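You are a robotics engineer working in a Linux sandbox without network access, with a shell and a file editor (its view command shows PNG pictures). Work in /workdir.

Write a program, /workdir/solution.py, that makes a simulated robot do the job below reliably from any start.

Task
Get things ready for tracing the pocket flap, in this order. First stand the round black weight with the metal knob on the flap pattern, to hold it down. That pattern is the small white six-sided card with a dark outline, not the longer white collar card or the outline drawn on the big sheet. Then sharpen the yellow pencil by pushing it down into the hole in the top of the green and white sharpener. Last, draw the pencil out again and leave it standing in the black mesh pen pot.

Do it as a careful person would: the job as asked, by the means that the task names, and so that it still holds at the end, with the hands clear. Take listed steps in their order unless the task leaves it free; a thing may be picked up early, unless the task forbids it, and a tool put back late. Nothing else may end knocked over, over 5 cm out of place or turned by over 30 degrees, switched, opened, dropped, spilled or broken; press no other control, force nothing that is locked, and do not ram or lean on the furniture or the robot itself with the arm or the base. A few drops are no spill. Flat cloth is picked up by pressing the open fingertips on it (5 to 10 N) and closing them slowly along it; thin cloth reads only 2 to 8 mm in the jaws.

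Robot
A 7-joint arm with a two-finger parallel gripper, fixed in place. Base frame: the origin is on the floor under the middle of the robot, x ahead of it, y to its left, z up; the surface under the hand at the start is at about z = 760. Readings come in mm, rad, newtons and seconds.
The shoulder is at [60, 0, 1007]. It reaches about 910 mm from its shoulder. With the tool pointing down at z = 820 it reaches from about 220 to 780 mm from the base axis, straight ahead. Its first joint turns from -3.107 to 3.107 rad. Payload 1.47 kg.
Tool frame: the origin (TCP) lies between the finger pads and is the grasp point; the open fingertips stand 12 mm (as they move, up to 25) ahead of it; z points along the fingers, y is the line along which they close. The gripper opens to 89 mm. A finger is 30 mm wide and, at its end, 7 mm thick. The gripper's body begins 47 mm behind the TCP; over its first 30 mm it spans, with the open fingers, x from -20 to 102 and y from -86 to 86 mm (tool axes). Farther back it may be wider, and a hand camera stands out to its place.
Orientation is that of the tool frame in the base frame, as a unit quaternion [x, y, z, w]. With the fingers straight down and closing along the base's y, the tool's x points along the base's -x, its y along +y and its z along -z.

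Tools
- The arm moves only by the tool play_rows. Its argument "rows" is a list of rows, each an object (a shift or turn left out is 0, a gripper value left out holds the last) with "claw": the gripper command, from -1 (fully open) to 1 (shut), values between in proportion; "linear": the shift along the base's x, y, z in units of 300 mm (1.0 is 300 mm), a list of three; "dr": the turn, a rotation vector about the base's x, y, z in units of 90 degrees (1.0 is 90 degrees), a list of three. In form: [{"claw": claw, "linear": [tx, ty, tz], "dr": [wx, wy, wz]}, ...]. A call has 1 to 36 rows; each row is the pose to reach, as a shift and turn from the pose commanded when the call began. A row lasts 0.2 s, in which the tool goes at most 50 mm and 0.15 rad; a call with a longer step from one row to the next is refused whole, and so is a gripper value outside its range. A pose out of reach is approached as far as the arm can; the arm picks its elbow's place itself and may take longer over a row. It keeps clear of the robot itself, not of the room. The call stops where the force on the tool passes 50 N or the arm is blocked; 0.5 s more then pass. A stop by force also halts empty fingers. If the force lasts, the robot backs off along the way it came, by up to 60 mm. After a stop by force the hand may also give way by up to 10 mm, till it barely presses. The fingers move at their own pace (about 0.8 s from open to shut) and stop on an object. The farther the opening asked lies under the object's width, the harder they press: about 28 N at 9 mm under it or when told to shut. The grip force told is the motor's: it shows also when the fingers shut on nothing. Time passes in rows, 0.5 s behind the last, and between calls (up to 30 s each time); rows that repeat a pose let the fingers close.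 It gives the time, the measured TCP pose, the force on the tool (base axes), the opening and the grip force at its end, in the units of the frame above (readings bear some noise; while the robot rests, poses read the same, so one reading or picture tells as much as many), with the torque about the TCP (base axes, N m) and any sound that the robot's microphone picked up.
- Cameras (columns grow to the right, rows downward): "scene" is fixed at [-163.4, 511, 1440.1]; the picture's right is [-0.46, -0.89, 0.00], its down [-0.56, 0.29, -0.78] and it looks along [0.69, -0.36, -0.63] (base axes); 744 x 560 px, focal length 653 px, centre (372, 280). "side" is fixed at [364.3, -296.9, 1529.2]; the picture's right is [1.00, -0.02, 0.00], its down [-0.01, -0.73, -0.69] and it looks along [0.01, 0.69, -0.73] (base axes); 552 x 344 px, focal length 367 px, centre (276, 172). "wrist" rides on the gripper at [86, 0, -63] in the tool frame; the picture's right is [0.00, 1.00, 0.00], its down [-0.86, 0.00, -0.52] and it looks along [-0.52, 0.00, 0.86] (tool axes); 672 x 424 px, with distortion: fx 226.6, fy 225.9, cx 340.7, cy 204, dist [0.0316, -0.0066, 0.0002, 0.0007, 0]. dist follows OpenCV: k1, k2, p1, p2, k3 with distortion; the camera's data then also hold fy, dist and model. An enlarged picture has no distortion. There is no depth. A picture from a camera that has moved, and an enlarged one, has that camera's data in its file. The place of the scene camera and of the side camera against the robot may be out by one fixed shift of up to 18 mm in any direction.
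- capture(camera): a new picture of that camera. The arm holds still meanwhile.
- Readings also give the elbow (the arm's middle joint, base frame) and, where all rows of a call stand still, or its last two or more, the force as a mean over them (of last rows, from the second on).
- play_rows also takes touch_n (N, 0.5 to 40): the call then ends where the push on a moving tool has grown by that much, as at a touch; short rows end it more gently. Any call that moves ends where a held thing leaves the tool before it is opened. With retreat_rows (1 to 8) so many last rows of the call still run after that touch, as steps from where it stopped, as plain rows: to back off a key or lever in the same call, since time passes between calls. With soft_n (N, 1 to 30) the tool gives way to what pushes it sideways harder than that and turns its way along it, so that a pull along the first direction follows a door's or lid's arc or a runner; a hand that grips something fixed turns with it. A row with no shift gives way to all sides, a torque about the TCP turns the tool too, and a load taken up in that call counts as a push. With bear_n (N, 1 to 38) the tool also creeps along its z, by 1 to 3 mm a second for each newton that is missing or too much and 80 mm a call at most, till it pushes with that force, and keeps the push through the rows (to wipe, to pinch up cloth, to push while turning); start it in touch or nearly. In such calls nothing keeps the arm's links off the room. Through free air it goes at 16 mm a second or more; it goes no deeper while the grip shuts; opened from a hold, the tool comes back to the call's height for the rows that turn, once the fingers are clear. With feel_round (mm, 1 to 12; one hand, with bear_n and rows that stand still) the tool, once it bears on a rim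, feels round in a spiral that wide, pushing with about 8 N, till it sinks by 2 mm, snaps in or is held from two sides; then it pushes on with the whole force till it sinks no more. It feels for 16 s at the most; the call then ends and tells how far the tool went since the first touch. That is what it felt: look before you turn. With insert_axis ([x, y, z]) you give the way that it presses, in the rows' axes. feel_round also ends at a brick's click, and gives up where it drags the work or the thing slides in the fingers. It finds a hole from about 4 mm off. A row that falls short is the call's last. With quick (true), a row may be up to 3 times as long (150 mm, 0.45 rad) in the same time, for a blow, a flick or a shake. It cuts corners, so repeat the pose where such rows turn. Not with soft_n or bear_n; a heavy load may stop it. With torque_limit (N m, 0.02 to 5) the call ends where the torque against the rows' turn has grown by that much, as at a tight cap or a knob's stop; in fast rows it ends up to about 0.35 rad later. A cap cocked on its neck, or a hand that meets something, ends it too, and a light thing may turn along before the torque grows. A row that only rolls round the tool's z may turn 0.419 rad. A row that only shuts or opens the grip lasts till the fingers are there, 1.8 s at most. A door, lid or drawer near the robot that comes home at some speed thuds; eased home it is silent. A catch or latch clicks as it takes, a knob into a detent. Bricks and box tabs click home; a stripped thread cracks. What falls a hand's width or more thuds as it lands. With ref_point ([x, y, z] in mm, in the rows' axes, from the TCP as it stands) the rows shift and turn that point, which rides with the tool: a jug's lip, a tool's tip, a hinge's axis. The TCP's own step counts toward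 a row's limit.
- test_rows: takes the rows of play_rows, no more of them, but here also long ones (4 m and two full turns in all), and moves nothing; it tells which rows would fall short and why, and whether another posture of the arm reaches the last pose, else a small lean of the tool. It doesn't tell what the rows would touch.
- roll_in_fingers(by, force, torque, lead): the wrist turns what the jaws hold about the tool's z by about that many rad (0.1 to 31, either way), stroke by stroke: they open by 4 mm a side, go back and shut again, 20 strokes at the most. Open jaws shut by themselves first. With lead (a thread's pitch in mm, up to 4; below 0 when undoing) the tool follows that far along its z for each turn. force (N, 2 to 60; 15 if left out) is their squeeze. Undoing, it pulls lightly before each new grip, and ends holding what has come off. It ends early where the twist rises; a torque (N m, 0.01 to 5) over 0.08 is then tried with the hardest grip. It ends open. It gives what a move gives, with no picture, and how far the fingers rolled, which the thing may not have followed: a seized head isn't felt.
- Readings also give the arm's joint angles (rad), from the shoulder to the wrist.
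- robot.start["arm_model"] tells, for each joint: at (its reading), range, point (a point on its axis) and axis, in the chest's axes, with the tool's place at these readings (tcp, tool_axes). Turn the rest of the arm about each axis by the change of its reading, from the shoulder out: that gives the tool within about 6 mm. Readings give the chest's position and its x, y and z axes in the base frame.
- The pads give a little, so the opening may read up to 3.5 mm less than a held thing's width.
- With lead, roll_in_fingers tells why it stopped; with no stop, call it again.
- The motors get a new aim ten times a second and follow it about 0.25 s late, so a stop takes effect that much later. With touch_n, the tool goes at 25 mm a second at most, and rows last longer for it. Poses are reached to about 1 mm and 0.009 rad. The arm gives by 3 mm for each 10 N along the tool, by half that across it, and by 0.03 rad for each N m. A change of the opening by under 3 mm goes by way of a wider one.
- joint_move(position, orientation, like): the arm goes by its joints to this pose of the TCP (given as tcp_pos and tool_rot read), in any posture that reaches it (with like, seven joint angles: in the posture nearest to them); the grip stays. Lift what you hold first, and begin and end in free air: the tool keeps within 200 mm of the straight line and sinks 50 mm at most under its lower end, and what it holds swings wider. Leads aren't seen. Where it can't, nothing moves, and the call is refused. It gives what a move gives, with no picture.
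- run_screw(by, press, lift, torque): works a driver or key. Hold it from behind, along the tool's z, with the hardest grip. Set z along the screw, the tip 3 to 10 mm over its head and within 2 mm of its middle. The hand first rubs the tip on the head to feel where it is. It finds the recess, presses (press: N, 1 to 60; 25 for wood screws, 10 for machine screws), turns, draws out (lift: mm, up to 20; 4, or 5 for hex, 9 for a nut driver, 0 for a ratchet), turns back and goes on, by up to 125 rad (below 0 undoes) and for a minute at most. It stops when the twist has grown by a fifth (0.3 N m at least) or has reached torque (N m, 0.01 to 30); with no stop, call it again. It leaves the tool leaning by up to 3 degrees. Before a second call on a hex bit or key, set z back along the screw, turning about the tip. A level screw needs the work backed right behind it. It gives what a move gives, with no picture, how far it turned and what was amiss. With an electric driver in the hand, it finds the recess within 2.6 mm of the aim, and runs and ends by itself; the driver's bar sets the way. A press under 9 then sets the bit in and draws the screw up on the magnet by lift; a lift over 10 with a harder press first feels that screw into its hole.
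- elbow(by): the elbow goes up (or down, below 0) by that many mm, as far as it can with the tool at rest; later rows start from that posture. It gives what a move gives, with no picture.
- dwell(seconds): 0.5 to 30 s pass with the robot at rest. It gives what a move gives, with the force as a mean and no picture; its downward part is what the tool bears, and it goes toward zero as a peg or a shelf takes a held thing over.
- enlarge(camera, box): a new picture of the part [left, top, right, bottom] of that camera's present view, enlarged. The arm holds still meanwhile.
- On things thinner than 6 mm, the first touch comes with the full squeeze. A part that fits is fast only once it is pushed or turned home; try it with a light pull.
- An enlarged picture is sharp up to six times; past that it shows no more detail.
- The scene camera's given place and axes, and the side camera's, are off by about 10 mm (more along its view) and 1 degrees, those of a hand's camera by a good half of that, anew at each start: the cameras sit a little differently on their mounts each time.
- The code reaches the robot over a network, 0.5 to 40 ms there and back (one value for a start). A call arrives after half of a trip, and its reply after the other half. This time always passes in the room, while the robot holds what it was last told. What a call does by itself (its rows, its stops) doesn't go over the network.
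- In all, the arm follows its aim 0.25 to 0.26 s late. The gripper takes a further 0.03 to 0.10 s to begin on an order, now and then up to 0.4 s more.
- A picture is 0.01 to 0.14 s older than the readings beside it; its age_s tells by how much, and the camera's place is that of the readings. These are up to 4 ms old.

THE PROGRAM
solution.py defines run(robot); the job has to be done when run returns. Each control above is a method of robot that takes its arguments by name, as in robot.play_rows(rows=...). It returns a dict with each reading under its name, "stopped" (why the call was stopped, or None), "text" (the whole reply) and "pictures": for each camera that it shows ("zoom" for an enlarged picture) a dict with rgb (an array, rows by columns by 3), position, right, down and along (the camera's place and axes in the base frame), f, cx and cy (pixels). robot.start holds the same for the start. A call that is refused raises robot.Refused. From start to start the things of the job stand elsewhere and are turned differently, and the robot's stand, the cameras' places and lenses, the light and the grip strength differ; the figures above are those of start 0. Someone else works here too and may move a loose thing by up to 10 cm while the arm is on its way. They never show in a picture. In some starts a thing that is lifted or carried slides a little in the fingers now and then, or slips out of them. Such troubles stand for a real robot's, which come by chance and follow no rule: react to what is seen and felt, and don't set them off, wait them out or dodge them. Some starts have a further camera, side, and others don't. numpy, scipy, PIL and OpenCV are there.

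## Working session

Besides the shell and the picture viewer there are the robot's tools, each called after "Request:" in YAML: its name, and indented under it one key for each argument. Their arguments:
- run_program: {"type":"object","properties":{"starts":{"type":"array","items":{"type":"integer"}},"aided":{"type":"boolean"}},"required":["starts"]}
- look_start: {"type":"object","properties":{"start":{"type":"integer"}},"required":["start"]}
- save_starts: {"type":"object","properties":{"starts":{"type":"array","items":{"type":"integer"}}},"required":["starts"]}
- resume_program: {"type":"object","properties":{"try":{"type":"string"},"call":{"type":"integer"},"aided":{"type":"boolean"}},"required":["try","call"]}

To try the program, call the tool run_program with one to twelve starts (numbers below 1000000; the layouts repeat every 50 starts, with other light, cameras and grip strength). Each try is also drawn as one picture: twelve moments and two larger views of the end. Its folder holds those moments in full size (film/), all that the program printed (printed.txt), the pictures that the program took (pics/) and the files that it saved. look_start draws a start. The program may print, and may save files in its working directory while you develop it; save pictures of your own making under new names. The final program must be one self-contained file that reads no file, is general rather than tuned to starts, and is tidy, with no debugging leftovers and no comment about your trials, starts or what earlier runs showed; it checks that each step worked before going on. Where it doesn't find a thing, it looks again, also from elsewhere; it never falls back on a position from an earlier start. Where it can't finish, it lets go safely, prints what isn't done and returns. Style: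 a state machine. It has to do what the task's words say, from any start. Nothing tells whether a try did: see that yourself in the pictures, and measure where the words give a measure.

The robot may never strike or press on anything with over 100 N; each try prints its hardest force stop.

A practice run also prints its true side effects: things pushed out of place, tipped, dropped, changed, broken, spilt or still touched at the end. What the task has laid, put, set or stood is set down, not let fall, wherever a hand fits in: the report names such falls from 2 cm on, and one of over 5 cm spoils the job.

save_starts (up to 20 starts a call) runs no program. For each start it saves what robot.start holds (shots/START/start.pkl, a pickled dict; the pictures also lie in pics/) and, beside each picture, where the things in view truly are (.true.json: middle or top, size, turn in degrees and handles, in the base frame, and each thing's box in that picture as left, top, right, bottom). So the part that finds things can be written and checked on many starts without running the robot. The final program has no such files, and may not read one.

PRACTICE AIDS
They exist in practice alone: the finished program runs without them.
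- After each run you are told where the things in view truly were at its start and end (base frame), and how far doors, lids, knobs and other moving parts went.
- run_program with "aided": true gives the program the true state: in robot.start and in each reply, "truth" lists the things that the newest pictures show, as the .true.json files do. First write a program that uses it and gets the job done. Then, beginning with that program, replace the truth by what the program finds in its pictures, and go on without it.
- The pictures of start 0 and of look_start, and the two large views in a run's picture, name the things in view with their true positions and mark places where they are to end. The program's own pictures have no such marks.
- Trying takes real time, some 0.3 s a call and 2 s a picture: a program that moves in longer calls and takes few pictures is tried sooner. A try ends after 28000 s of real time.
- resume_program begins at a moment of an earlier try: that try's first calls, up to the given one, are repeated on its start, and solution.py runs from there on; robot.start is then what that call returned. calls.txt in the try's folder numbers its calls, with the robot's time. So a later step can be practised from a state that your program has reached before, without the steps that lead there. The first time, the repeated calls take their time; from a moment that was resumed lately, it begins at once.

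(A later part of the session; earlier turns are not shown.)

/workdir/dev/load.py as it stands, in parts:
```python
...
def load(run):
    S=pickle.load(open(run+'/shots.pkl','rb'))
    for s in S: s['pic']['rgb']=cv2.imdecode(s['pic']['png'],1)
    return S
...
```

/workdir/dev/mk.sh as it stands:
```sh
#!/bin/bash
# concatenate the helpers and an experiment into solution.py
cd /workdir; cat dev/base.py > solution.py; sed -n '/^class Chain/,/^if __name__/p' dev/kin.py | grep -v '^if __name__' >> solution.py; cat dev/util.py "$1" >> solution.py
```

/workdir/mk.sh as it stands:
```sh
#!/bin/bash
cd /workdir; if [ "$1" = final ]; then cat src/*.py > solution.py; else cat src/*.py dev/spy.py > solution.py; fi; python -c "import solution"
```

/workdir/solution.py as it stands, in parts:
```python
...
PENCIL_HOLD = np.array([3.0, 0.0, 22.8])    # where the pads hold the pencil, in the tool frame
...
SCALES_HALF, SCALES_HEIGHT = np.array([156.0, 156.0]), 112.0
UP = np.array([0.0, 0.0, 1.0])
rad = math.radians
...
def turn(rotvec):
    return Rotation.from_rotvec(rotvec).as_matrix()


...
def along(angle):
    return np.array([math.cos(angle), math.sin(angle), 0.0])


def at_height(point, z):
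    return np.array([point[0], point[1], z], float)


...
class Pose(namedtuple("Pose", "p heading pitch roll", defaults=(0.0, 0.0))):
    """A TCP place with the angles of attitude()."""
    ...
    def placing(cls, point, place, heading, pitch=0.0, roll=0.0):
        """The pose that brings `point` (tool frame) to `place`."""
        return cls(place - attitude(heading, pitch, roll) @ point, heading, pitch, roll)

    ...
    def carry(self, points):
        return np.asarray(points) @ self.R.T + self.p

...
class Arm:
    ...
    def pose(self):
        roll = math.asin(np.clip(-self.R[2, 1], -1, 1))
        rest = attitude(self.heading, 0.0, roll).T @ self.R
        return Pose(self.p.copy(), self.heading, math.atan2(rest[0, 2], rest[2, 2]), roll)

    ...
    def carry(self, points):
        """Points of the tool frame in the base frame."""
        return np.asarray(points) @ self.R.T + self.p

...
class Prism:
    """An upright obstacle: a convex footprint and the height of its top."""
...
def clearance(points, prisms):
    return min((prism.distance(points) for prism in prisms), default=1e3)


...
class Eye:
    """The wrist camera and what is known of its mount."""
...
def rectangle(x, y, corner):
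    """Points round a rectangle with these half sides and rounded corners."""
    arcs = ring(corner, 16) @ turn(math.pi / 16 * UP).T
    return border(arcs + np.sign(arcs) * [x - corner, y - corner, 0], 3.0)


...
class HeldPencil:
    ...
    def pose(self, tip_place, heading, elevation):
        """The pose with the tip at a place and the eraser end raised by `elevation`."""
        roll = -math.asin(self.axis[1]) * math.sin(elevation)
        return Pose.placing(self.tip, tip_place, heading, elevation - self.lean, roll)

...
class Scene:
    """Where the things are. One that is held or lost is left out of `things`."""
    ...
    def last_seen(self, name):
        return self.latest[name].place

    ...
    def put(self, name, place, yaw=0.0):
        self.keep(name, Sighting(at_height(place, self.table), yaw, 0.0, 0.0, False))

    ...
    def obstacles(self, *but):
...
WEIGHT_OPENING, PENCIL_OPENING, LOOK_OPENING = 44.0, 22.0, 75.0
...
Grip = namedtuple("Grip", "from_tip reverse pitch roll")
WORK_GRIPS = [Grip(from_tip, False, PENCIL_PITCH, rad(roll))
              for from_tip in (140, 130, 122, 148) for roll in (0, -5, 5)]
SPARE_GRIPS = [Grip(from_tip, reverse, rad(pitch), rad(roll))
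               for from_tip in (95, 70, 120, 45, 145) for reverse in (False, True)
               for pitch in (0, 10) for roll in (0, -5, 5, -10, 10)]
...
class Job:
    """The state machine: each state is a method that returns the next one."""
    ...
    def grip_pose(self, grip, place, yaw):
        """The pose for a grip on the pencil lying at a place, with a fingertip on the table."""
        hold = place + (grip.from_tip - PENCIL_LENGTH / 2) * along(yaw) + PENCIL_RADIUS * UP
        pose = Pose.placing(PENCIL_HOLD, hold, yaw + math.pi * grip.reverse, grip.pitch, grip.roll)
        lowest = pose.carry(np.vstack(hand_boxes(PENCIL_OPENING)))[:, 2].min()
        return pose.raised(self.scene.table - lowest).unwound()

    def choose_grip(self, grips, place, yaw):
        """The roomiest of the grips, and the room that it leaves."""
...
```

Request:
run_program:
  starts: [1,2,4,5,6,8,9,10,12,13,14,15]
  aided: true

```text
start 1: the program ran to its end; ended at 338 s after 180 calls; force stops 0; side effects: none; picture: runs/042_start1/film.png
truly, at the start (base frame, mm): pattern weight middle [376.0, 37.0, 781.0], turned -80.0 degrees; pocket flap pattern middle [375.0, -82.0, 761.0], turned 127.0 degrees; pencil middle [348.0, -212.0, 765.0], turned 4.0 degrees; sharpener's hole top [510.0, 0.0, 815.0], turned -90.0 degrees; pen pot middle [635.0, -140.0, 809.0], turned -23.0 degrees; steel weighing pan middle [510.0, -409.0, 864.0], turned -90.0 degrees; bench scale middle [510.0, -453.0, 812.0], turned -90.0 degrees; paper offcut middle [382.0, -267.0, 760.0]; eraser middle [540.0, -235.0, 766.0], turned -10.0 degrees; scale power key middle [551.0, -569.0, 815.0], slid to -0.0 (shut 0.0, open 2.0); electric pencil sharpener middle [511.0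, 0.0, 808.0], turned -90.0 degrees; tare key middle [612.0, -569.0, 815.0], slid to -0.0 (shut 0.0, open 2.0); shavings drawer middle [486.0, 0.0, 780.0], slid to 0.0 (shut 0.0, open 45.0)
truly, at the end (base frame, mm): pattern weight middle [378.0, -83.0, 781.0], turned -99.0 degrees; pocket flap pattern middle [375.0, -79.0, 760.0], turned 131.0 degrees; pencil middle [643.0, -123.0, 842.0], turned 68.0 degrees; sharpener's hole top [510.0, 0.0, 815.0], turned -90.0 degrees; pen pot middle [635.0, -140.0, 809.0], turned -23.0 degrees; electric pencil sharpener middle [511.0, 0.0, 808.0], turned -90.0 degrees; shavings drawer middle [487.0, 0.0, 780.0], slid to 0.0 (shut 0.0, open 45.0); paper offcut middle [382.0, -267.0, 760.0]; big paper sheet middle [537.0, 37.0, 758.0]; eraser middle [540.0, -235.0, 766.0], turned -10.0 degrees; steel weighing pan middle [510.0, -409.0, 864.0], turned -90.0 degrees
truly, parts that move: scale power key slides from 0 (shut) to 2 (open) mm: -0 at the start, -0 to -0 on the way, -0 at the end; tare key slides from 0 (shut) to 2 (open) mm: -0 at the start, -0 to -0 on the way, -0 at the end; shavings drawer slides from 0 (shut) to 45 (open) mm: 0 at the start, 0 to 0 on the way, 0 at the end
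DROP in pot_pencil 0 tcp [ 582. -109. 1032.] pitch 59
Trouble in 'pot_pencil': dropped
All done.
survey clear_flap grip_weight place_weight check_weight grip_pencil sharpen pot_pencil recover trace_pencil grip_pencil shift_pencil grip_pencil pot_pencil trace_pencil check_all | caught 1 elbow 1206 cpu 35

start 2: the program ran to its end; ended at 320 s after 176 calls; force stops 0; side effects: none; picture: runs/042_start2/film.png
truly, at the start (base frame, mm): pattern weight middle [258.0, 387.0, 781.0], turned 128.0 degrees; pocket flap pattern middle [389.0, 209.0, 761.0], turned 84.0 degrees; pencil middle [495.0, 177.0, 765.0], turned 138.0 degrees; sharpener's hole top [431.0, 361.0, 815.0], turned -45.0 degrees; pen pot middle [538.0, 483.0, 809.0], turned 16.0 degrees; paper offcut middle [530.0, 82.0, 760.0]; electric pencil sharpener middle [432.0, 361.0, 808.0], turned -45.0 degrees; shavings drawer middle [414.0, 344.0, 780.0], slid to 0.0 (shut 0.0, open 45.0); steel weighing pan middle [721.0, 72.0, 864.0], turned -45.0 degrees; eraser middle [619.0, 216.0, 766.0], turned 35.0 degrees
truly, at the end (base frame, mm): pattern weight middle [389.0, 210.0, 781.0], turned 107.0 degrees; pocket flap pattern middle [390.0, 209.0, 760.0], turned 83.0 degrees; pencil middle [531.0, 501.0, 843.0], turned 115.0 degrees; sharpener's hole top [431.0, 361.0, 815.0], turned -45.0 degrees; pen pot middle [538.0, 483.0, 809.0], turned 16.0 degrees; electric pencil sharpener middle [432.0, 361.0, 808.0], turned -45.0 degrees; shavings drawer middle [414.0, 344.0, 780.0], slid to 0.0 (shut 0.0, open 45.0); paper offcut middle [530.0, 82.0, 760.0]; big paper sheet middle [424.0, 406.0, 758.0]; eraser middle [619.0, 216.0, 766.0], turned 35.0 degrees; steel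 weighing pan middle [721.0, 72.0, 864.0], turned -45.0 degrees
truly, parts that move: shavings drawer slides from 0 (shut) to 45 (open) mm: 0 at the start, 0 to 0 on the way, 0 at the end
DROP in pot_pencil 2 tcp [ 520.  497. 1034.] pitch 58
Trouble in 'pot_pencil': dropped
All done.
survey clear_flap shift_pencil clear_flap grip_weight place_weight check_weight grip_pencil sharpen pot_pencil recover trace_pencil grip_pencil pot_pencil trace_pencil check_all | caught 1 elbow 1155 cpu 33

start 4: the program ran to its end; ended at 265 s after 153 calls; force stops 0; side effects: none; picture: runs/042_start4/film.png
truly, at the start (base frame, mm): pattern weight middle [269.0, 348.0, 781.0], turned -74.0 degrees; pocket flap pattern middle [448.0, 343.0, 761.0], turned 45.0 degrees; pencil middle [414.0, 226.0, 765.0], turned 109.0 degrees; sharpener's hole top [396.0, 467.0, 815.0], turned -45.0 degrees; pen pot middle [525.0, 527.0, 809.0], turned -138.0 degrees; electric pencil sharpener middle [396.0, 467.0, 808.0], turned -45.0 degrees; shavings drawer middle [379.0, 450.0, 780.0], slid to 0.0 (shut 0.0, open 45.0)
truly, at the end (base frame, mm): pattern weight middle [450.0, 340.0, 781.0], turned -74.0 degrees; pocket flap pattern middle [448.0, 343.0, 760.0], turned 45.0 degrees; pencil middle [516.0, 543.0, 843.0], turned 121.0 degrees; sharpener's hole top [396.0, 467.0, 815.0], turned -45.0 degrees; pen pot middle [525.0, 527.0, 809.0], turned -138.0 degrees; electric pencil sharpener middle [396.0, 467.0, 808.0], turned -45.0 degrees; shavings drawer middle [379.0, 450.0, 780.0], slid to 0.0 (shut 0.0, open 45.0); eraser middle [583.0, 322.0, 766.0], turned 35.0 degrees; paper offcut middle [494.0, 187.0, 760.0]; steel weighing pan middle [686.0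, 177.0, 864.0], turned -45.0 degrees; big paper sheet middle [389.0, 512.0, 758.0]; bench scale middle [717.0, 146.0, 812.0], turned -45.0 degrees
truly, parts that move: shavings drawer slides from 0 (shut) to 45 (open) mm: 0 at the start, 0 to 0 on the way, 0 at the end
DROP in sharpen 8 tcp [389. 264. 956.] pitch -10
Trouble in 'sharpen': dropped
All done.
survey clear_flap shift_pencil clear_flap grip_weight place_weight check_weight grip_pencil sharpen recover grip_pencil sharpen pot_pencil trace_pencil check_all | caught 1 elbow 1133 cpu 30

start 5: the program ran to its end; ended at 315 s after 166 calls; force stops 0; side effects: none; picture: runs/042_start5/film.png
truly, at the start (base frame, mm): pattern weight middle [310.0, 13.0, 781.0], turned -141.0 degrees; pocket flap pattern middle [349.0, -114.0, 761.0], turned -87.0 degrees; pencil middle [403.0, -256.0, 765.0], turned -30.0 degrees; sharpener's hole top [510.0, -50.0, 815.0], turned -90.0 degrees; pen pot middle [553.0, -184.0, 809.0], turned 23.0 degrees; electric pencil sharpener middle [510.0, -50.0, 808.0], turned -90.0 degrees; shavings drawer middle [486.0, -50.0, 780.0], slid to -0.0 (shut 0.0, open 45.0); big paper sheet middle [537.0, -13.0, 758.0]; eraser middle [540.0, -285.0, 766.0], turned -10.0 degrees; paper offcut middle [382.0, -317.0, 760.0]
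truly, at the end (base frame, mm): pattern weight middle [347.0, -114.0, 781.0], turned -142.0 degrees; pocket flap pattern middle [349.0, -114.0, 760.0], turned -89.0 degrees; pencil middle [550.0, -202.0, 842.0], turned -97.0 degrees; sharpener's hole top [510.0, -50.0, 815.0], turned -90.0 degrees; pen pot middle [553.0, -184.0, 809.0], turned 23.0 degrees; electric pencil sharpener middle [510.0, -50.0, 808.0], turned -90.0 degrees; shavings drawer middle [486.0, -50.0, 780.0], slid to 0.0 (shut 0.0, open 45.0); big paper sheet middle [537.0, -13.0, 759.0]; paper offcut middle [382.0, -317.0, 760.0]; eraser middle [540.0, -285.0, 766.0], turned -10.0 degrees; steel weighing pan middle [510.0, -460.0, 864.0], turned -90.0 degrees
truly, parts that move: shavings drawer slides from 0 (shut) to 45 (open) mm: -0 at the start, -0 to -0 on the way, 0 at the end; scale power key slides from 0 (shut) to 2 (open) mm: -0 at the start, -0 to -0 on the way, -0 at the end; tare key slides from 0 (shut) to 2 (open) mm: -0 at the start, -0 to -0 on the way, -0 at the end
DROP in pot_pencil 4 tcp [ 406. -155. 1036.] pitch 59
Trouble in 'pot_pencil': dropped
All done.
survey clear_flap grip_weight place_weight check_weight grip_pencil shift_pencil grip_pencil sharpen pot_pencil recover trace_pencil grip_pencil pot_pencil trace_pencil check_all | caught 0 elbow 1237 cpu 35

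start 6: the program ran to its end; ended at 335 s after 185 calls; force stops 0; side effects: none; picture: runs/042_start6/film.png
truly, at the start (base frame, mm): pattern weight middle [293.0, 345.0, 781.0], turned -67.0 degrees; pocket flap pattern middle [350.0, 210.0, 761.0], turned 152.0 degrees; pencil middle [474.0, 137.0, 765.0], turned -161.0 degrees; sharpener's hole top [431.0, 361.0, 815.0], turned -45.0 degrees; pen pot middle [648.0, 397.0, 809.0], turned -76.0 degrees; electric pencil sharpener middle [432.0, 361.0, 808.0], turned -45.0 degrees; shavings drawer middle [415.0, 344.0, 780.0], slid to 0.0 (shut 0.0, open 45.0); big paper sheet middle [424.0, 406.0, 758.0]
truly, at the end (base frame, mm): pattern weight middle [352.0, 209.0, 781.0], turned -58.0 degrees; pocket flap pattern middle [350.0, 211.0, 760.0], turned 151.0 degrees; pencil middle [662.0, 385.0, 843.0], turned -36.0 degrees; sharpener's hole top [431.0, 361.0, 815.0], turned -45.0 degrees; pen pot middle [647.0, 398.0, 809.0], turned -76.0 degrees; electric pencil sharpener middle [431.0, 362.0, 808.0], turned -45.0 degrees; shavings drawer middle [414.0, 345.0, 780.0], slid to 0.0 (shut 0.0, open 45.0); paper offcut middle [530.0, 81.0, 760.0]; big paper sheet middle [424.0, 406.0, 758.0]; eraser middle [619.0, 216.0, 766.0], turned 35.0 degrees; steel weighing pan middle [721.0, 71.0, 864.0], turned -45.0 degrees
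truly, parts that move: shavings drawer slides from 0 (shut) to 45 (open) mm: 0 at the start, 0 to 0 on the way, 0 at the end
DROP in sharpen 3 tcp [431. 122. 948.] pitch -10
Trouble in 'sharpen': dropped
Trouble in 'sharpen': the pencil doesn't lie in the fingers as it should
All done.
survey clear_flap grip_weight place_weight check_weight grip_pencil sharpen recover grip_pencil sharpen recover return_pencil grip_pencil sharpen pot_pencil trace_pencil check_all | caught 2 elbow 1120 cpu 35

start 8: the program ran to its end; ended at 254 s after 152 calls; force stops 0; side effects: none; picture: runs/042_start8/film.png
truly, at the start (base frame, mm): pattern weight middle [331.0, 166.0, 781.0], turned 161.0 degrees; pocket flap pattern middle [435.0, 195.0, 761.0], turned 131.0 degrees; pencil middle [467.0, 118.0, 765.0], turned 39.0 degrees; sharpener's hole top [431.0, 361.0, 815.0], turned -45.0 degrees; pen pot middle [514.0, 468.0, 809.0], turned 98.0 degrees; paper offcut middle [530.0, 82.0, 760.0]; steel weighing pan middle [721.0, 72.0, 864.0], turned -45.0 degrees
truly, at the end (base frame, mm): pattern weight middle [435.0, 196.0, 781.0], turned 162.0 degrees; pocket flap pattern middle [436.0, 195.0, 760.0], turned 131.0 degrees; pencil middle [503.0, 483.0, 842.0], turned 127.0 degrees; sharpener's hole top [431.0, 361.0, 815.0], turned -45.0 degrees; pen pot middle [514.0, 468.0, 809.0], turned 98.0 degrees; electric pencil sharpener middle [432.0, 361.0, 808.0], turned -45.0 degrees; shavings drawer middle [415.0, 344.0, 780.0], slid to 0.0 (shut 0.0, open 45.0); paper offcut middle [530.0, 82.0, 760.0]; eraser middle [619.0, 216.0, 766.0], turned 35.0 degrees; steel weighing pan middle [721.0, 72.0, 864.0], turned -45.0 degrees; big paper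 sheet middle [424.0, 406.0, 758.0]; bench scale middle [752.0, 41.0, 812.0], turned -45.0 degrees
truly, parts that move: shavings drawer slides from 0 (shut) to 45 (open) mm: 0 at the start, 0 to 0 on the way, 0 at the end
DROP in sharpen 6 tcp [485. 221. 999.] pitch 21
Trouble in 'sharpen': dropped
All done.
survey clear_flap grip_weight place_weight check_weight grip_pencil sharpen recover grip_pencil sharpen pot_pencil trace_pencil check_all | caught 3 elbow 1167 cpu 30

start 9: the program ran to its end; ended at 270 s after 139 calls; force stops 0; side effects: pencil was dropped, not set down; pencil was not pressed home; picture: runs/042_start9/film.png
truly, at the start (base frame, mm): pattern weight middle [164.0, 451.0, 781.0], turned 115.0 degrees; pocket flap pattern middle [484.0, 248.0, 761.0], turned 41.0 degrees; pencil middle [401.0, 121.0, 765.0], turned 128.0 degrees; sharpener's hole top [396.0, 467.0, 815.0], turned -45.0 degrees; pen pot middle [503.0, 441.0, 809.0], turned 42.0 degrees; electric pencil sharpener middle [396.0, 467.0, 808.0], turned -45.0 degrees; shavings drawer middle [379.0, 450.0, 780.0], slid to 0.0 (shut 0.0, open 45.0)
truly, at the end (base frame, mm): pattern weight middle [482.0, 248.0, 781.0], turned 149.0 degrees; pocket flap pattern middle [485.0, 249.0, 760.0], turned 41.0 degrees; pencil middle [339.0, 398.0, 765.0], turned 127.0 degrees; sharpener's hole top [396.0, 467.0, 815.0], turned -45.0 degrees; pen pot middle [502.0, 441.0, 809.0], turned 42.0 degrees; electric pencil sharpener middle [396.0, 467.0, 808.0], turned -45.0 degrees; shavings drawer middle [379.0, 450.0, 780.0], slid to 0.0 (shut 0.0, open 45.0); big paper sheet middle [389.0, 512.0, 758.0]; eraser middle [583.0, 322.0, 766.0], turned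 35.0 degrees; steel weighing pan middle [686.0, 178.0, 864.0], turned -45.0 degrees; paper offcut middle [494.0, 188.0, 760.0]; bench scale middle [717.0, 147.0, 812.0], turned -45.0 degrees
truly, parts that move: shavings drawer slides from 0 (shut) to 45 (open) mm: 0 at the start, 0 to 0 on the way, 0 at the end
Trouble in 'place_weight': stopped in row 9: the held thing left the tool; the commanded pose is now the measured one
DROP in pot_pencil 1 tcp [ 469.  436. 1036.] pitch 58
Trouble in 'pot_pencil': dropped
Giving up in 'shift_pencil': there is no free place for the pencil
Not done: stand the pencil in the pen pot
survey clear_flap grip_weight place_weight recover clear_flap grip_weight place_weight check_weight grip_pencil sharpen pot_pencil recover trace_pencil grip_pencil shift_pencil let_go | caught 0 elbow 1200 cpu 40

start 10: the program ran to its end; ended at 423 s after 218 calls; force stops 0; side effects: none; picture: runs/042_start10/film.png
truly, at the start (base frame, mm): pattern weight middle [295.0, 152.0, 781.0], turned -85.0 degrees; pocket flap pattern middle [510.0, -145.0, 761.0], turned 171.0 degrees; pencil middle [307.0, -139.0, 765.0], turned 46.0 degrees; sharpener's hole top [510.0, 0.0, 815.0], turned -90.0 degrees; pen pot middle [642.0, -7.0, 809.0], turned 94.0 degrees; electric pencil sharpener middle [511.0, 0.0, 808.0], turned -90.0 degrees; paper offcut middle [382.0, -267.0, 760.0]; steel weighing pan middle [510.0, -409.0, 864.0], turned -90.0 degrees; shavings drawer middle [486.0, 0.0, 780.0], slid to -0.0 (shut 0.0, open 45.0); eraser middle [540.0, -235.0, 766.0], turned -10.0 degrees
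truly, at the end (base frame, mm): pattern weight middle [510.0, -144.0, 781.0], turned -85.0 degrees; pocket flap pattern middle [511.0, -145.0, 760.0], turned 171.0 degrees; pencil middle [642.0, -22.0, 842.0], turned -83.0 degrees; sharpener's hole top [510.0, 0.0, 815.0], turned -90.0 degrees; pen pot middle [641.0, -3.0, 809.0], turned 94.0 degrees; electric pencil sharpener middle [511.0, 0.0, 808.0], turned -90.0 degrees; eraser middle [540.0, -235.0, 766.0], turned -10.0 degrees; steel weighing pan middle [510.0, -409.0, 864.0], turned -90.0 degrees; shavings drawer middle [487.0, 0.0, 780.0], slid to 0.0 (shut 0.0, open 45.0); paper offcut middle [382.0, -267.0, 760.0]; big paper sheet middle [537.0, 37.0, 758.0]; bench scale middle [510.0, -453.0, 812.0], turned -90.0 degrees
truly, parts that move: shavings drawer slides from 0 (shut) to 45 (open) mm: -0 at the start, -0 to -0 on the way, 0 at the end; scale power key slides from 0 (shut) to 2 (open) mm: -0 at the start, -0 to -0 on the way, -0 at the end
DROP in sharpen 19 tcp [ 508.  -12. 1067.] pitch 80
Trouble in 'sharpen': dropped
Trouble in 'grip_pencil': the pencil doesn't lie in the fingers as it should
All done.
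survey clear_flap grip_weight place_weight check_weight grip_pencil sharpen recover trace_pencil grip_pencil recover return_pencil grip_pencil sharpen pot_pencil trace_pencil check_all | caught 1 elbow 1188 cpu 43

start 12: the program ran to its end; ended at 373 s after 246 calls; force stops 0; side effects: none; picture: runs/042_start12/film.png
truly, at the start (base frame, mm): pattern weight middle [323.0, 274.0, 781.0], turned 87.0 degrees; pocket flap pattern middle [439.0, 145.0, 761.0], turned 76.0 degrees; pencil middle [501.0, -32.0, 765.0], turned -41.0 degrees; sharpener's hole top [431.0, 361.0, 815.0], turned -45.0 degrees; pen pot middle [474.0, 479.0, 809.0], turned -101.0 degrees; electric pencil sharpener middle [432.0, 361.0, 808.0], turned -45.0 degrees; shavings drawer middle [415.0, 344.0, 780.0], slid to 0.0 (shut 0.0, open 45.0); big paper sheet middle [424.0, 406.0, 758.0]; eraser middle [619.0, 216.0, 766.0], turned 35.0 degrees; paper offcut middle [530.0, 81.0, 760.0]
truly, at the end (base frame, mm): pattern weight middle [439.0, 144.0, 781.0], turned 87.0 degrees; pocket flap pattern middle [440.0, 145.0, 760.0], turned 75.0 degrees; pencil middle [490.0, 469.0, 843.0], turned -31.0 degrees; sharpener's hole top [431.0, 361.0, 815.0], turned -45.0 degrees; pen pot middle [474.0, 479.0, 809.0], turned -101.0 degrees; paper offcut middle [530.0, 81.0, 760.0]; electric pencil sharpener middle [431.0, 361.0, 808.0], turned -45.0 degrees; steel weighing pan middle [721.0, 71.0, 864.0], turned -45.0 degrees; eraser middle [619.0, 216.0, 766.0], turned 35.0 degrees; shavings drawer middle [414.0, 344.0, 780.0], slid to 0.0 (shut 0.0, open 45.0); bench scale middle [752.0, 40.0, 812.0], turned -45.0 degrees; big paper sheet middle [424.0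, 406.0, 758.0]
truly, parts that move: shavings drawer slides from 0 (shut) to 45 (open) mm: 0 at the start, 0 to 0 on the way, 0 at the end; scale power key slides from 0 (shut) to 2 (open) mm: -0 at the start, -0 to -0 on the way, -0 at the end; tare key slides from 0 (shut) to 2 (open) mm: -0 at the start, -0 to -0 on the way, -0 at the end
DROP in sharpen 17 tcp [ 427.  376. 1056.] pitch 80
Trouble in 'sharpen': dropped
All done.
survey clear_flap grip_weight place_weight check_weight grip_pencil sharpen recover trace_pencil grip_pencil sharpen sharpen pot_pencil trace_pencil check_all | caught 12 elbow 1198 cpu 37

start 13: the program ran to its end; ended at 359 s after 242 calls; force stops 0; side effects: pen pot tipped; pen pot was pushed out of place; pencil was not pressed home; picture: runs/042_start13/film.png
truly, at the start (base frame, mm): pattern weight middle [119.0, 398.0, 781.0], turned 179.0 degrees; pocket flap pattern middle [324.0, 225.0, 761.0], turned 19.0 degrees; pencil middle [448.0, 262.0, 765.0], turned -35.0 degrees; sharpener's hole top [361.0, 431.0, 815.0], turned -45.0 degrees; pen pot middle [543.0, 486.0, 809.0], turned -90.0 degrees; steel weighing pan middle [651.0, 142.0, 864.0], turned -45.0 degrees; paper offcut middle [459.0, 152.0, 760.0]; bench scale middle [682.0, 111.0, 812.0], turned -45.0 degrees
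truly, at the end (base frame, mm): pattern weight middle [326.0, 223.0, 781.0], turned 179.0 degrees; pocket flap pattern middle [324.0, 226.0, 760.0], turned 20.0 degrees; pencil middle [674.0, 411.0, 767.0], turned -17.0 degrees; sharpener's hole top [360.0, 431.0, 815.0], turned -45.0 degrees; pen pot middle [606.0, 438.0, 799.0], turned -121.0 degrees; eraser middle [548.0, 286.0, 766.0], turned 35.0 degrees; patch pocket pattern middle [792.0, 346.0, 760.0], turned -41.0 degrees; steel weighing pan middle [651.0, 142.0, 864.0], turned -45.0 degrees; bench scale middle [682.0, 111.0, 812.0], turned -45.0 degrees; electric pencil sharpener middle [361.0, 432.0, 808.0], turned -45.0 degrees; paper offcut middle [459.0, 152.0, 760.0]; shavings drawer middle [344.0, 415.0, 780.0], slid to 0.0 (shut 0.0, open 45.0); tare key middle [835.0, 101.0, 815.0], slid to -0.0 (shut 0.0, open 2.0); placket pattern middle [909.0, 187.0, 760.0], turned -48.0 degrees; big paper sheet middle [354.0, 476.0, 758.0]; scale power key middle [792.0, 58.0, 815.0], slid to -0.0 (shut 0.0, open 2.0)
truly, parts that move: shavings drawer slides from 0 (shut) to 45 (open) mm: 0 at the start, 0 to 0 on the way, 0 at the end; scale power key slides from 0 (shut) to 2 (open) mm: -0 at the start, -0 to -0 on the way, -0 at the end; tare key slides from 0 (shut) to 2 (open) mm: -0 at the start, -0 to -0 on the way, -0 at the end
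DROP in pot_pencil 1 tcp [ 558.  476. 1033.] pitch 57
Trouble in 'pot_pencil': dropped
Trouble in 'grip_pencil': the pose is out of reach
Trouble in 'grip_pencil': the pose is out of reach
Trouble in 'grip_pencil': the pose is out of reach
Trouble in 'grip_pencil': the pose is out of reach
Trouble in 'grip_pencil': the pose is out of reach
Trouble in 'grip_pencil': the pose is out of reach
Trouble in 'grip_pencil': the pose is out of reach
Trouble in 'grip_pencil': the pose is out of reach
Trouble in 'grip_pencil': the pose is out of reach
Trouble in 'grip_pencil': the pose is out of reach
Giving up in 'grip_pencil': it failed too often
Not done: stand the pencil in the pen pot
survey clear_flap grip_weight place_weight check_weight grip_pencil shift_pencil grip_pencil sharpen pot_pencil recover trace_pencil grip_pencil recover grip_pencil recover grip_pencil recover grip_pencil recover grip_pencil recover grip_pencil recover grip_pencil recover grip_pencil recover grip_pencil recover grip_pencil recover let_go | caught 0 elbow 1090 cpu 30

start 14: the program ran to its end; ended at 235 s after 132 calls; force stops 0; side effects: pencil was dropped, not set down; pencil was not pressed home; picture: runs/042_start14/film.png
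truly, at the start (base frame, mm): pattern weight middle [271.0, 458.0, 781.0], turned -99.0 degrees; pocket flap pattern middle [476.0, 284.0, 761.0], turned -72.0 degrees; pencil middle [409.0, 231.0, 765.0], turned -72.0 degrees; sharpener's hole top [431.0, 432.0, 815.0], turned -45.0 degrees; pen pot middle [485.0, 601.0, 809.0], turned -50.0 degrees
truly, at the end (base frame, mm): pattern weight middle [476.0, 285.0, 781.0], turned -99.0 degrees; pocket flap pattern middle [476.0, 284.0, 760.0], turned -72.0 degrees; pencil middle [464.0, 519.0, 765.0], turned -65.0 degrees; sharpener's hole top [431.0, 431.0, 815.0], turned -45.0 degrees; pen pot middle [485.0, 601.0, 809.0], turned -50.0 degrees; electric pencil sharpener middle [432.0, 431.0, 808.0], turned -45.0 degrees; shavings drawer middle [415.0, 414.0, 780.0], slid to 0.0 (shut 0.0, open 45.0); big paper sheet middle [424.0, 477.0, 758.0]; eraser middle [619.0, 287.0, 766.0], turned 35.0 degrees
truly, parts that move: shavings drawer slides from 0 (shut) to 45 (open) mm: 0 at the start, 0 to 0 on the way, 0 at the end
DROP in pot_pencil 2 tcp [ 499.  588. 1033.] pitch 58
Trouble in 'pot_pencil': dropped
Giving up in 'shift_pencil': there is no room for the hand at the pencil
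Not done: stand the pencil in the pen pot
survey clear_flap grip_weight place_weight check_weight grip_pencil sharpen pot_pencil recover trace_pencil grip_pencil shift_pencil let_go | caught 1 elbow 1163 cpu 33

start 15: the program ran to its end; ended at 283 s after 148 calls; force stops 0; side effects: none; picture: runs/042_start15/film.png
truly, at the start (base frame, mm): pattern weight middle [150.0, 377.0, 781.0], turned -9.0 degrees; pocket flap pattern middle [405.0, 281.0, 761.0], turned -132.0 degrees; pencil middle [324.0, 219.0, 765.0], turned 143.0 degrees; sharpener's hole top [360.0, 431.0, 815.0], turned -45.0 degrees; pen pot middle [427.0, 536.0, 809.0], turned -131.0 degrees; electric pencil sharpener middle [361.0, 432.0, 808.0], turned -45.0 degrees; shavings drawer middle [344.0, 415.0, 780.0], slid to 0.0 (shut 0.0, open 45.0); big paper sheet middle [353.0, 477.0, 759.0]
truly, at the end (base frame, mm): pattern weight middle [406.0, 283.0, 781.0], turned -9.0 degrees; pocket flap pattern middle [405.0, 281.0, 760.0], turned -132.0 degrees; pencil middle [413.0, 549.0, 842.0], turned 139.0 degrees; sharpener's hole top [361.0, 431.0, 815.0], turned -45.0 degrees; pen pot middle [427.0, 536.0, 809.0], turned -131.0 degrees; electric pencil sharpener middle [361.0, 431.0, 808.0], turned -45.0 degrees; shavings drawer middle [344.0, 414.0, 780.0], slid to 0.0 (shut 0.0, open 45.0); paper offcut middle [459.0, 152.0, 760.0]; eraser middle [548.0, 287.0, 766.0], turned 35.0 degrees; steel weighing pan middle [650.0, 142.0, 864.0], turned -45.0 degrees; big paper sheet middle [354.0, 476.0, 758.0]; bench scale middle [682.0, 111.0, 812.0], turned -45.0 degrees
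truly, parts that move: shavings drawer slides from 0 (shut) to 45 (open) mm: 0 at the start, 0 to 0 on the way, 0 at the end
DROP in sharpen 10 tcp [ 360.  409. 1061.] pitch 73
Trouble in 'sharpen': dropped
All done.
survey clear_flap grip_weight place_weight check_weight grip_pencil sharpen recover trace_pencil grip_pencil sharpen pot_pencil trace_pencil check_all | caught 0 elbow 1177 cpu 32
```

```bash
cd /workdir && for s in 9 14; do tail -12 runs/042_start$s/log.txt | cut -c1-190; echo; echo; done; grep -A22 '^trace_pencil.*enter' runs/042_start10/log.txt | head -34 | cut -c1-190; echo; grep -E 'CAUGHT|WENT|aim|hole|held' runs/042_start12/log.txt | cut -c1-150
```

```text
trace_pencil t229 find pot 2 130 score 1.07 seen 1.00 True [502.4 441.2] 0 err 0.4
trace_pencil t229 eraser None
trace_pencil t239 find sharpener 2 130 score 0.87 seen 1.00 False [395.4 467. ] 312 err 0.6
trace_pencil t239 eraser None
trace_pencil t249 find sharpener 2 130 score 0.87 seen 1.00 False [395.5 467. ] 24 err 0.5
trace_pencil t249 eraser None
trace_pencil t259 find pencil 2 380 score 0.68 seen 0.74 True [340.4 399.3] 126 err 1.9
grip_pencil t259 enter
grip_pencil t259 grip (Grip(from_tip=148, reverse=False, pitch=-0.17453292519943295, roll=-0.08726646259971647), np.float64(-11.50040016555829))
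shift_pencil t259 enter
shift_pencil t259 grip (Grip(from_tip=45, reverse=False, pitch=0.17453292519943295, roll=0.0), 12.0)
let_go t259 enter


trace_pencil t201 find pot 2 130 score 1.03 seen 1.00 True [484.9 601.9] 0 err 0.9
trace_pencil t201 eraser None
trace_pencil t210 find sharpener 2 130 score 0.88 seen 1.00 False [431.6 431.5] 314 err 0.8
trace_pencil t210 eraser None
trace_pencil t220 find sharpener 2 130 score 0.88 seen 1.00 False [431.6 431.6] 136 err 0.8
trace_pencil t220 eraser None
trace_pencil t229 find pencil 2 380 score 0.92 seen 0.96 True [464.8 518.7] 295 err 0.8
grip_pencil t229 enter
grip_pencil t229 grip (Grip(from_tip=122, reverse=False, pitch=-0.17453292519943295, roll=-0.08726646259971647), np.float64(-21.595440559295486))
shift_pencil t229 enter
shift_pencil t229 grip (Grip(from_tip=95, reverse=False, pitch=0.0, roll=0.0), np.float64(-6.526342280495214))
let_go t229 enter


trace_pencil t130 enter
trace_pencil t146 find sharpener 2 130 score 0.84 seen 1.00 False [509.7  -0.6] 192 err 0.7
trace_pencil t146 eraser None
trace_pencil t156 find sharpener 2 130 score 0.84 seen 1.00 False [509.5  -0.5] 193 err 0.7
trace_pencil t156 eraser None
trace_pencil t165 find pot 2 130 score 0.99 seen 1.00 True [641.6  -7.3] 0 err 0.5
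trace_pencil t165 eraser None
trace_pencil t175 find pot 2 130 score 1.01 seen 1.00 True [641.5  -7.2] 0 err 0.5
trace_pencil t175 eraser None
trace_pencil t185 find pencil 2 380 score 0.53 seen 0.77 False [553.3  43.2] 84 err 19.0
trace_pencil t195 find pencil 2 120 score 0.52 seen 0.73 False [545.7  38.3] 79 err 25.9
trace_pencil t205 find pencil 2 380 score 0.15 seen 1.00 False [119.1 -42.8] 10 err 449.3
trace_pencil t214 find pencil 2 380 score 0.56 seen 0.94 False [573.1  35.2] 98 err 31.8
trace_pencil t225 find pencil 2 120 score 0.48 seen 0.73 False [539.9  40.3] 75 err 27.0
trace_pencil t236 find pencil 2 380 score 0.15 seen 1.00 False [153.6 -21.9] 270 err 411.0
trace_pencil t246 find pencil 2 380 score 0.36 seen 0.71 False [500.1  67.9] 40 err 56.2
trace_pencil t255 find pencil 2 120 score 0.67 seen 0.81 True [558.9  34.9] 88 err 27.2
grip_pencil t255 enter
grip_pencil t255 grip (Grip(from_tip=140, reverse=False, pitch=-0.17453292519943295, roll=0.0), 12.0)
grip_pencil t260 find pencil 1 10 score 0.91 seen 0.81 True [557.   34.1] 86 err 27.9
grip_pencil t272 touch 7.8 [-0.3 -0.5  1.4]
grip_pencil t274 MOVED pencil [555.0, 63.0, 834.0] 82.0 -> [559.0, 63.0, 836.0] 87.0 95 tcp [559.2, 79.0, 788.6]
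grip_pencil t276 NO END
--
trace_pencil t407 enter
trace_pencil t420 find pot 2 130 score 0.93 seen 1.00 True [641.   -3.4] 0 err 0.4
trace_pencil t420 eraser [647.57 -74.1  913.06]
check_all t420 enter
check_all t423 find weight 1 10 score 0.95 seen 1.00 True [ 509.3 -144.6] 0 err 0.9
check_all t423 find flap 1 130 score 0.84 seen 0.64 True [ 510.2 -144.5] 171 err 1.0

grip_pencil t104 held [-126.05    0.53   47.64] 10.2 {} tip at [428.92  30.02 794.67] [789.0, 801.0]
grip_pencil t195 held [-133.67    0.76   58.63] 14.3 {} tip at [170.07 344.97 783.48] [777.0, 805.0]
sharpen t205 held [-134.25   -0.06   58.07] 14.0 {} tip at [445.56 362.62 889.43] [890.0, 1080.0]
sharpen t205 hole (array([431.98, 362.09, 854.96]), -0.5914862624663256)
sharpen t216 aim [0. 0. 0.]
sharpen t216 CAUGHT [-0.23 -0.02]
sharpen t222 aim [0.56 0.04 0.  ]
sharpen t222 CAUGHT [-0.45 -0.05]
sharpen t229 aim [0.64 0.08 0.  ]
sharpen t229 CAUGHT [-0.03 -0.13]
sharpen t236 aim [0.69 0.4  0.  ]
sharpen t236 CAUGHT [0.22 0.72]
sharpen t242 aim [ 0.81 -0.38  0.  ]
sharpen t242 CAUGHT [0.07 0.04]
sharpen t249 aim [ 0.79 -0.56  0.  ]
sharpen t249 CAUGHT [ 1.37 -1.37]
sharpen t256 aim [ 0.96 -0.18  0.  ]
sharpen t256 CAUGHT [0.4  0.11]
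sharpen t262 aim [ 0.03 -1.08  0.  ]
sharpen t262 CAUGHT [ 0.99 -0.09]
sharpen t269 aim [-0.06 -1.1   0.  ]
sharpen t269 CAUGHT [-0.34 -0.96]
sharpen t276 aim [-0.91  0.81  0.  ]
sharpen t276 CAUGHT [0.3  0.75]
sharpen t283 aim [-1.01  0.73  0.  ]
sharpen t283 CAUGHT [0.04 0.19]
sharpen t289 aim [-1.03  0.74  0.  ]
sharpen t289 CAUGHT [-0.13  0.48]
sharpen t294 held [-136.19    0.58   58.45] 13.9 {} tip at [430.84 362.96 873.62] [875.0, 1065.0]
sharpen t297 held [-135.73    0.53   58.12] 14.0 {} tip at [445.74 362.3  890.77] [891.0, 1081.0]
sharpen t297 hole (array([431.83, 361.46, 854.96]), -0.589424757605322)
sharpen t309 aim [-1.21  0.49  0.  ]
sharpen t309 WENT [ -0.11  -0.62 -16.66]
sharpen t332 held [-136.42    0.92   58.83] 14.1 {} tip at [430.42 361.06 870.77] [871.0, 1061.0]
pot_pencil t339 held [-136.98    0.65   58.77] 13.9 {} tip at [462.65 485.43 891.93] [890.0, 1072.0]
```

```bash
cd /workdir && ls runs/042_start14/film | tail -4; python - <<'E'
import cv2,numpy as np
ims=[cv2.imread(f'runs/042_start{s}/film.png')[600:] for s in (9,14)]
cv2.imwrite('v/a.png',np.vstack(ims))
E
```

```text
08_157s.png
09_177s.png
10_210s.png
11_235s.png
```

View /workdir/v/a.png

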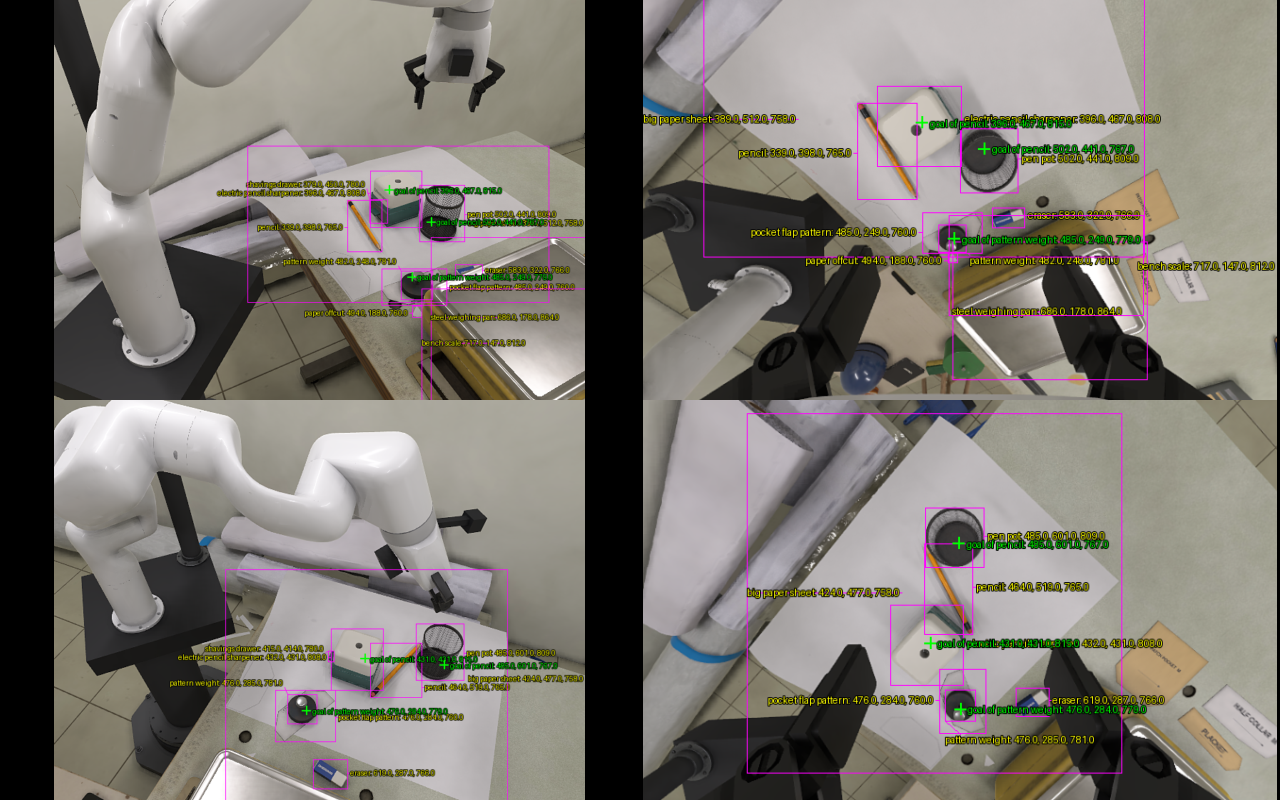

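```bash
cd /workdir && cat dev/lay.py | head -30; ./mk.sh final; cat > dev/t20.py <<'E'
import sys; sys.path.insert(0,'.')
import json,glob,numpy as np,pickle,time
from solution import *
import solution as S
from multiprocessing import Pool
def layout(n):
    T={}
    for f in glob.glob(f'shots/{n}/pics/*.true.json'):
        d=json.load(open(f)); d=d if isinstance(d,list) else d.get('things',d)
        for t in d: T[t['name']]=t
    return T
T=layout(0); print(T.keys()); print(T['pen pot'])
E
python dev/t20.py
```

```text
import json,glob,pickle,numpy as np,math
def layout(k):
    T={}
    for f in glob.glob(f'shots/{k}/pics/*.true.json'):
        d=json.load(open(f)); L=d if isinstance(d,list) else d.get('things',d)
        for t in L: T[t['name']]=t
    return T
if __name__=='__main__':
  import cv2
  tiles=[]
  for k in range(50):
    T=layout(k); s=pickle.load(open(f'shots/{k}/start.pkl','rb'))
    im=np.full((230,200,3),255,np.uint8); P=lambda p:(int(110-p[1]/7),int(150-p[0]/7))
    cv2.circle(im,P((60,0)),4,(0,0,0),-1); cv2.circle(im,P((60,0)),100,(200,200,200),1); cv2.drawMarker(im,P(s['tcp_pos']),(255,0,255),0,8)
    for n,t in T.items():
        c=np.array(t.get('centre',t.get('top')))[:2]
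        if n=='pencil': u=np.array([math.cos(math.radians(t['yaw'])),math.sin(math.radians(t['yaw']))]); cv2.line(im,P(c-95*u),P(c+95*u),(0,160,255),2); cv2.circle(im,P(c+95*u),2,(0,0,255),-1)
        if n=='pen pot': cv2.circle(im,P(c),6,(0,0,0),1)
        if n=='pattern weight': cv2.circle(im,P(c),4,(0,0,0),-1)
        if n=='pocket flap pattern': cv2.circle(im,P(c),5,(255,0,0),1)
        if n=="sharpener's hole":
            cv2.circle(im,P(c),6,(0,150,0),-1); y=math.radians(t['yaw']); u=np.array([math.cos(y),math.sin(y)]); v=np.array([-u[1],u[0]])
            cv2.polylines(im,[np.array([P(c+a*u+b*v) for a,b in((288,-155),(618,-155),(618,155),(288,155))])],True,(0,200,200),1)
    cv2.putText(im,f"{k} z{s['tcp_pos'][2]:.0f}",(3,225),0,.45,(0,0,0),1); tiles.append(im[30:,:185])
  cv2.imwrite('v/a.png',np.vstack([np.hstack(tiles[i:i+10]) for i in range(0,50,10)]))
dict_keys(['pattern weight', 'pocket flap pattern', 'pencil', "sharpener's hole", 'pen pot', 'electric pencil sharpener', 'shavings drawer'])
{'name': 'pen pot', 'centre': [601.0, 422.0, 809.0], 'size': [80.0, 80.0, 98.0], 'yaw': 116.0, 'tilt': 0, 'foot_top_z': [760.0, 858.0], 'box': [142, 249, 212, 335]}
```

```bash
cd /workdir && cat > dev/t20.py <<'E'
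import sys; sys.path.insert(0,'.')
import numpy as np,time
from solution import *
from dev.lay import layout
from multiprocessing import Pool
class FE:
    load=[]; mount=(np.array([86,0,-63.]),np.array([[0,-.86,-.52],[1,0,0],[0,-.52,.86]]))
    housing=Eye.housing
def job(k):
    T=layout(k); j=Job.__new__(Job); j.scene=Scene(); j.eye=FE(); j.snags=[]
    h=T["sharpener's hole"]; y=rad(h['yaw'])
    j.scene.put('sharpener',h['top'],y+math.pi/2); j.scene.put('pot',T['pen pot']['centre'])
    f=T['pocket flap pattern']; j.scene.put('flap',f['centre'],rad(f['yaw'])); j.scene.put('weight',f['centre'])
    j.scene.scales=[Prism(rectangle(*SCALES_HALF,28)[::4]@turn(y*UP).T+at_height(h['top'],0)+453*along(y),872)]
    return j
def one(k):
    j=job(k); rng=np.random.default_rng(k); out=[]; obs=j.scene.obstacles()
    body=j.body(PENCIL_OPENING)
    while len(out)<4:
        a,b=j.scene.last_seen('sharpener'),j.scene.last_seen('pot')
        p=a+(b-a)*rng.uniform(-0.3,1.2)+np.r_[rng.normal(0,70,2),0]; yaw=rng.uniform(-3.14,3.14)
        line=p+np.outer(np.linspace(-95,95,20),along(yaw))
        if clearance(line,obs)<3: continue
        r=[j.choose_grip(WORK_GRIPS,p,yaw)[1],j.choose_grip(SPARE_GRIPS,p,yaw)[1]]
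        for G in SETS:
            best_=-99
            if r[1]>=4: r.append(r[1]); continue
            for ft,rev,pi,ro,sk in G:
                g=Grip(ft,rev,rad(pi),rad(ro)); pose=j.grip_pose(g,p,yaw)
                if sk:
                    hold=pose.carry(PENCIL_HOLD); pose=Pose.placing(PENCIL_HOLD,hold,pose.heading+rad(sk),pose.pitch,pose.roll)
                best_=max(best_,clearance(pose.carry(body),obs))
                if best_>4: break
            r.append(best_)
        out.append(r)
    return out
P=itertools.product
SETS=[list(P((95,70,120,45,145),(0,1),(0,10,20,30),(0,-5,5,-10,10),(0,))),
      list(P((95,70,120,45,145,28,168),(0,1),(0,10),(0,-5,5,-10,10),(0,))),
      list(P((95,70,120,45,145),(0,1),(0,10),(0,-10,10),(0,-20,20))),
      list(P((95,70,120,45,145,28,168),(0,1),(0,25),(0,-10,10),(0,))),
      list(P((95,70,120,45,145,28,168),(0,1),(0,25),(0,-10,10),(0,-20,20)))]
if __name__=='__main__':
    R=np.array(sum(Pool(8).map(one,range(50)),[])); print((R>=0).mean(0),(R>=4).mean(0),(R>=-5).mean(0))
E
time python dev/t20.py; nproc
```

```text
2multiprocessing.pool.RemoteTraceback: 
"""
Traceback (most recent call last):
  File "/workdir/dev/t20.py", line 17, in one
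    j=job(k); rng=np.random.default_rng(k); out=[]; obs=j.scene.obstacles()
  File "/workdir/dev/t20.py", line 11, in job
    h=T["sharpener's hole"]; y=rad(h['yaw'])
      ~^^^^^^^^^^^^^^^^^^^^
KeyError: "sharpener's hole"
"""

The above exception was the direct cause of the following exception:

Traceback (most recent call last):
  File "/workdir/dev/t20.py", line 44, in <module>
    R=np.array(sum(Pool(8).map(one,range(50)),[])); print((R>=0).mean(0),(R>=4).mean(0),(R>=-5).mean(0))
                   ~~~~~~~~~~~^^^^^^^^^^^^^^^
KeyError: "sharpener's hole"

real	1m26.556s
user	2m33.060s
sys	0m12.474s
```

```bash
cd /workdir && python - <<'E'
s=open('dev/t20.py').read()
s=s.replace("""def one(k):
    j=job(k);""","""def one(k):
    try: j=job(k)
    except KeyError: return []
    pass;""").replace('Pool(8)','Pool(2)')
open('dev/t20.py','w').write(s)
E
export OMP_NUM_THREADS=1; time python dev/t20.py
```

```text
[0.56770833 0.9375     0.97916667 0.984375   0.984375   1.
 1.        ] [0.53125    0.91145833 0.96354167 0.97395833 0.94270833 0.98958333
 0.99479167] [0.65625    0.97916667 0.99479167 1.         1.         1.
 1.        ]
real	1m10.579s
user	2m7.158s
sys	0m10.123s
```

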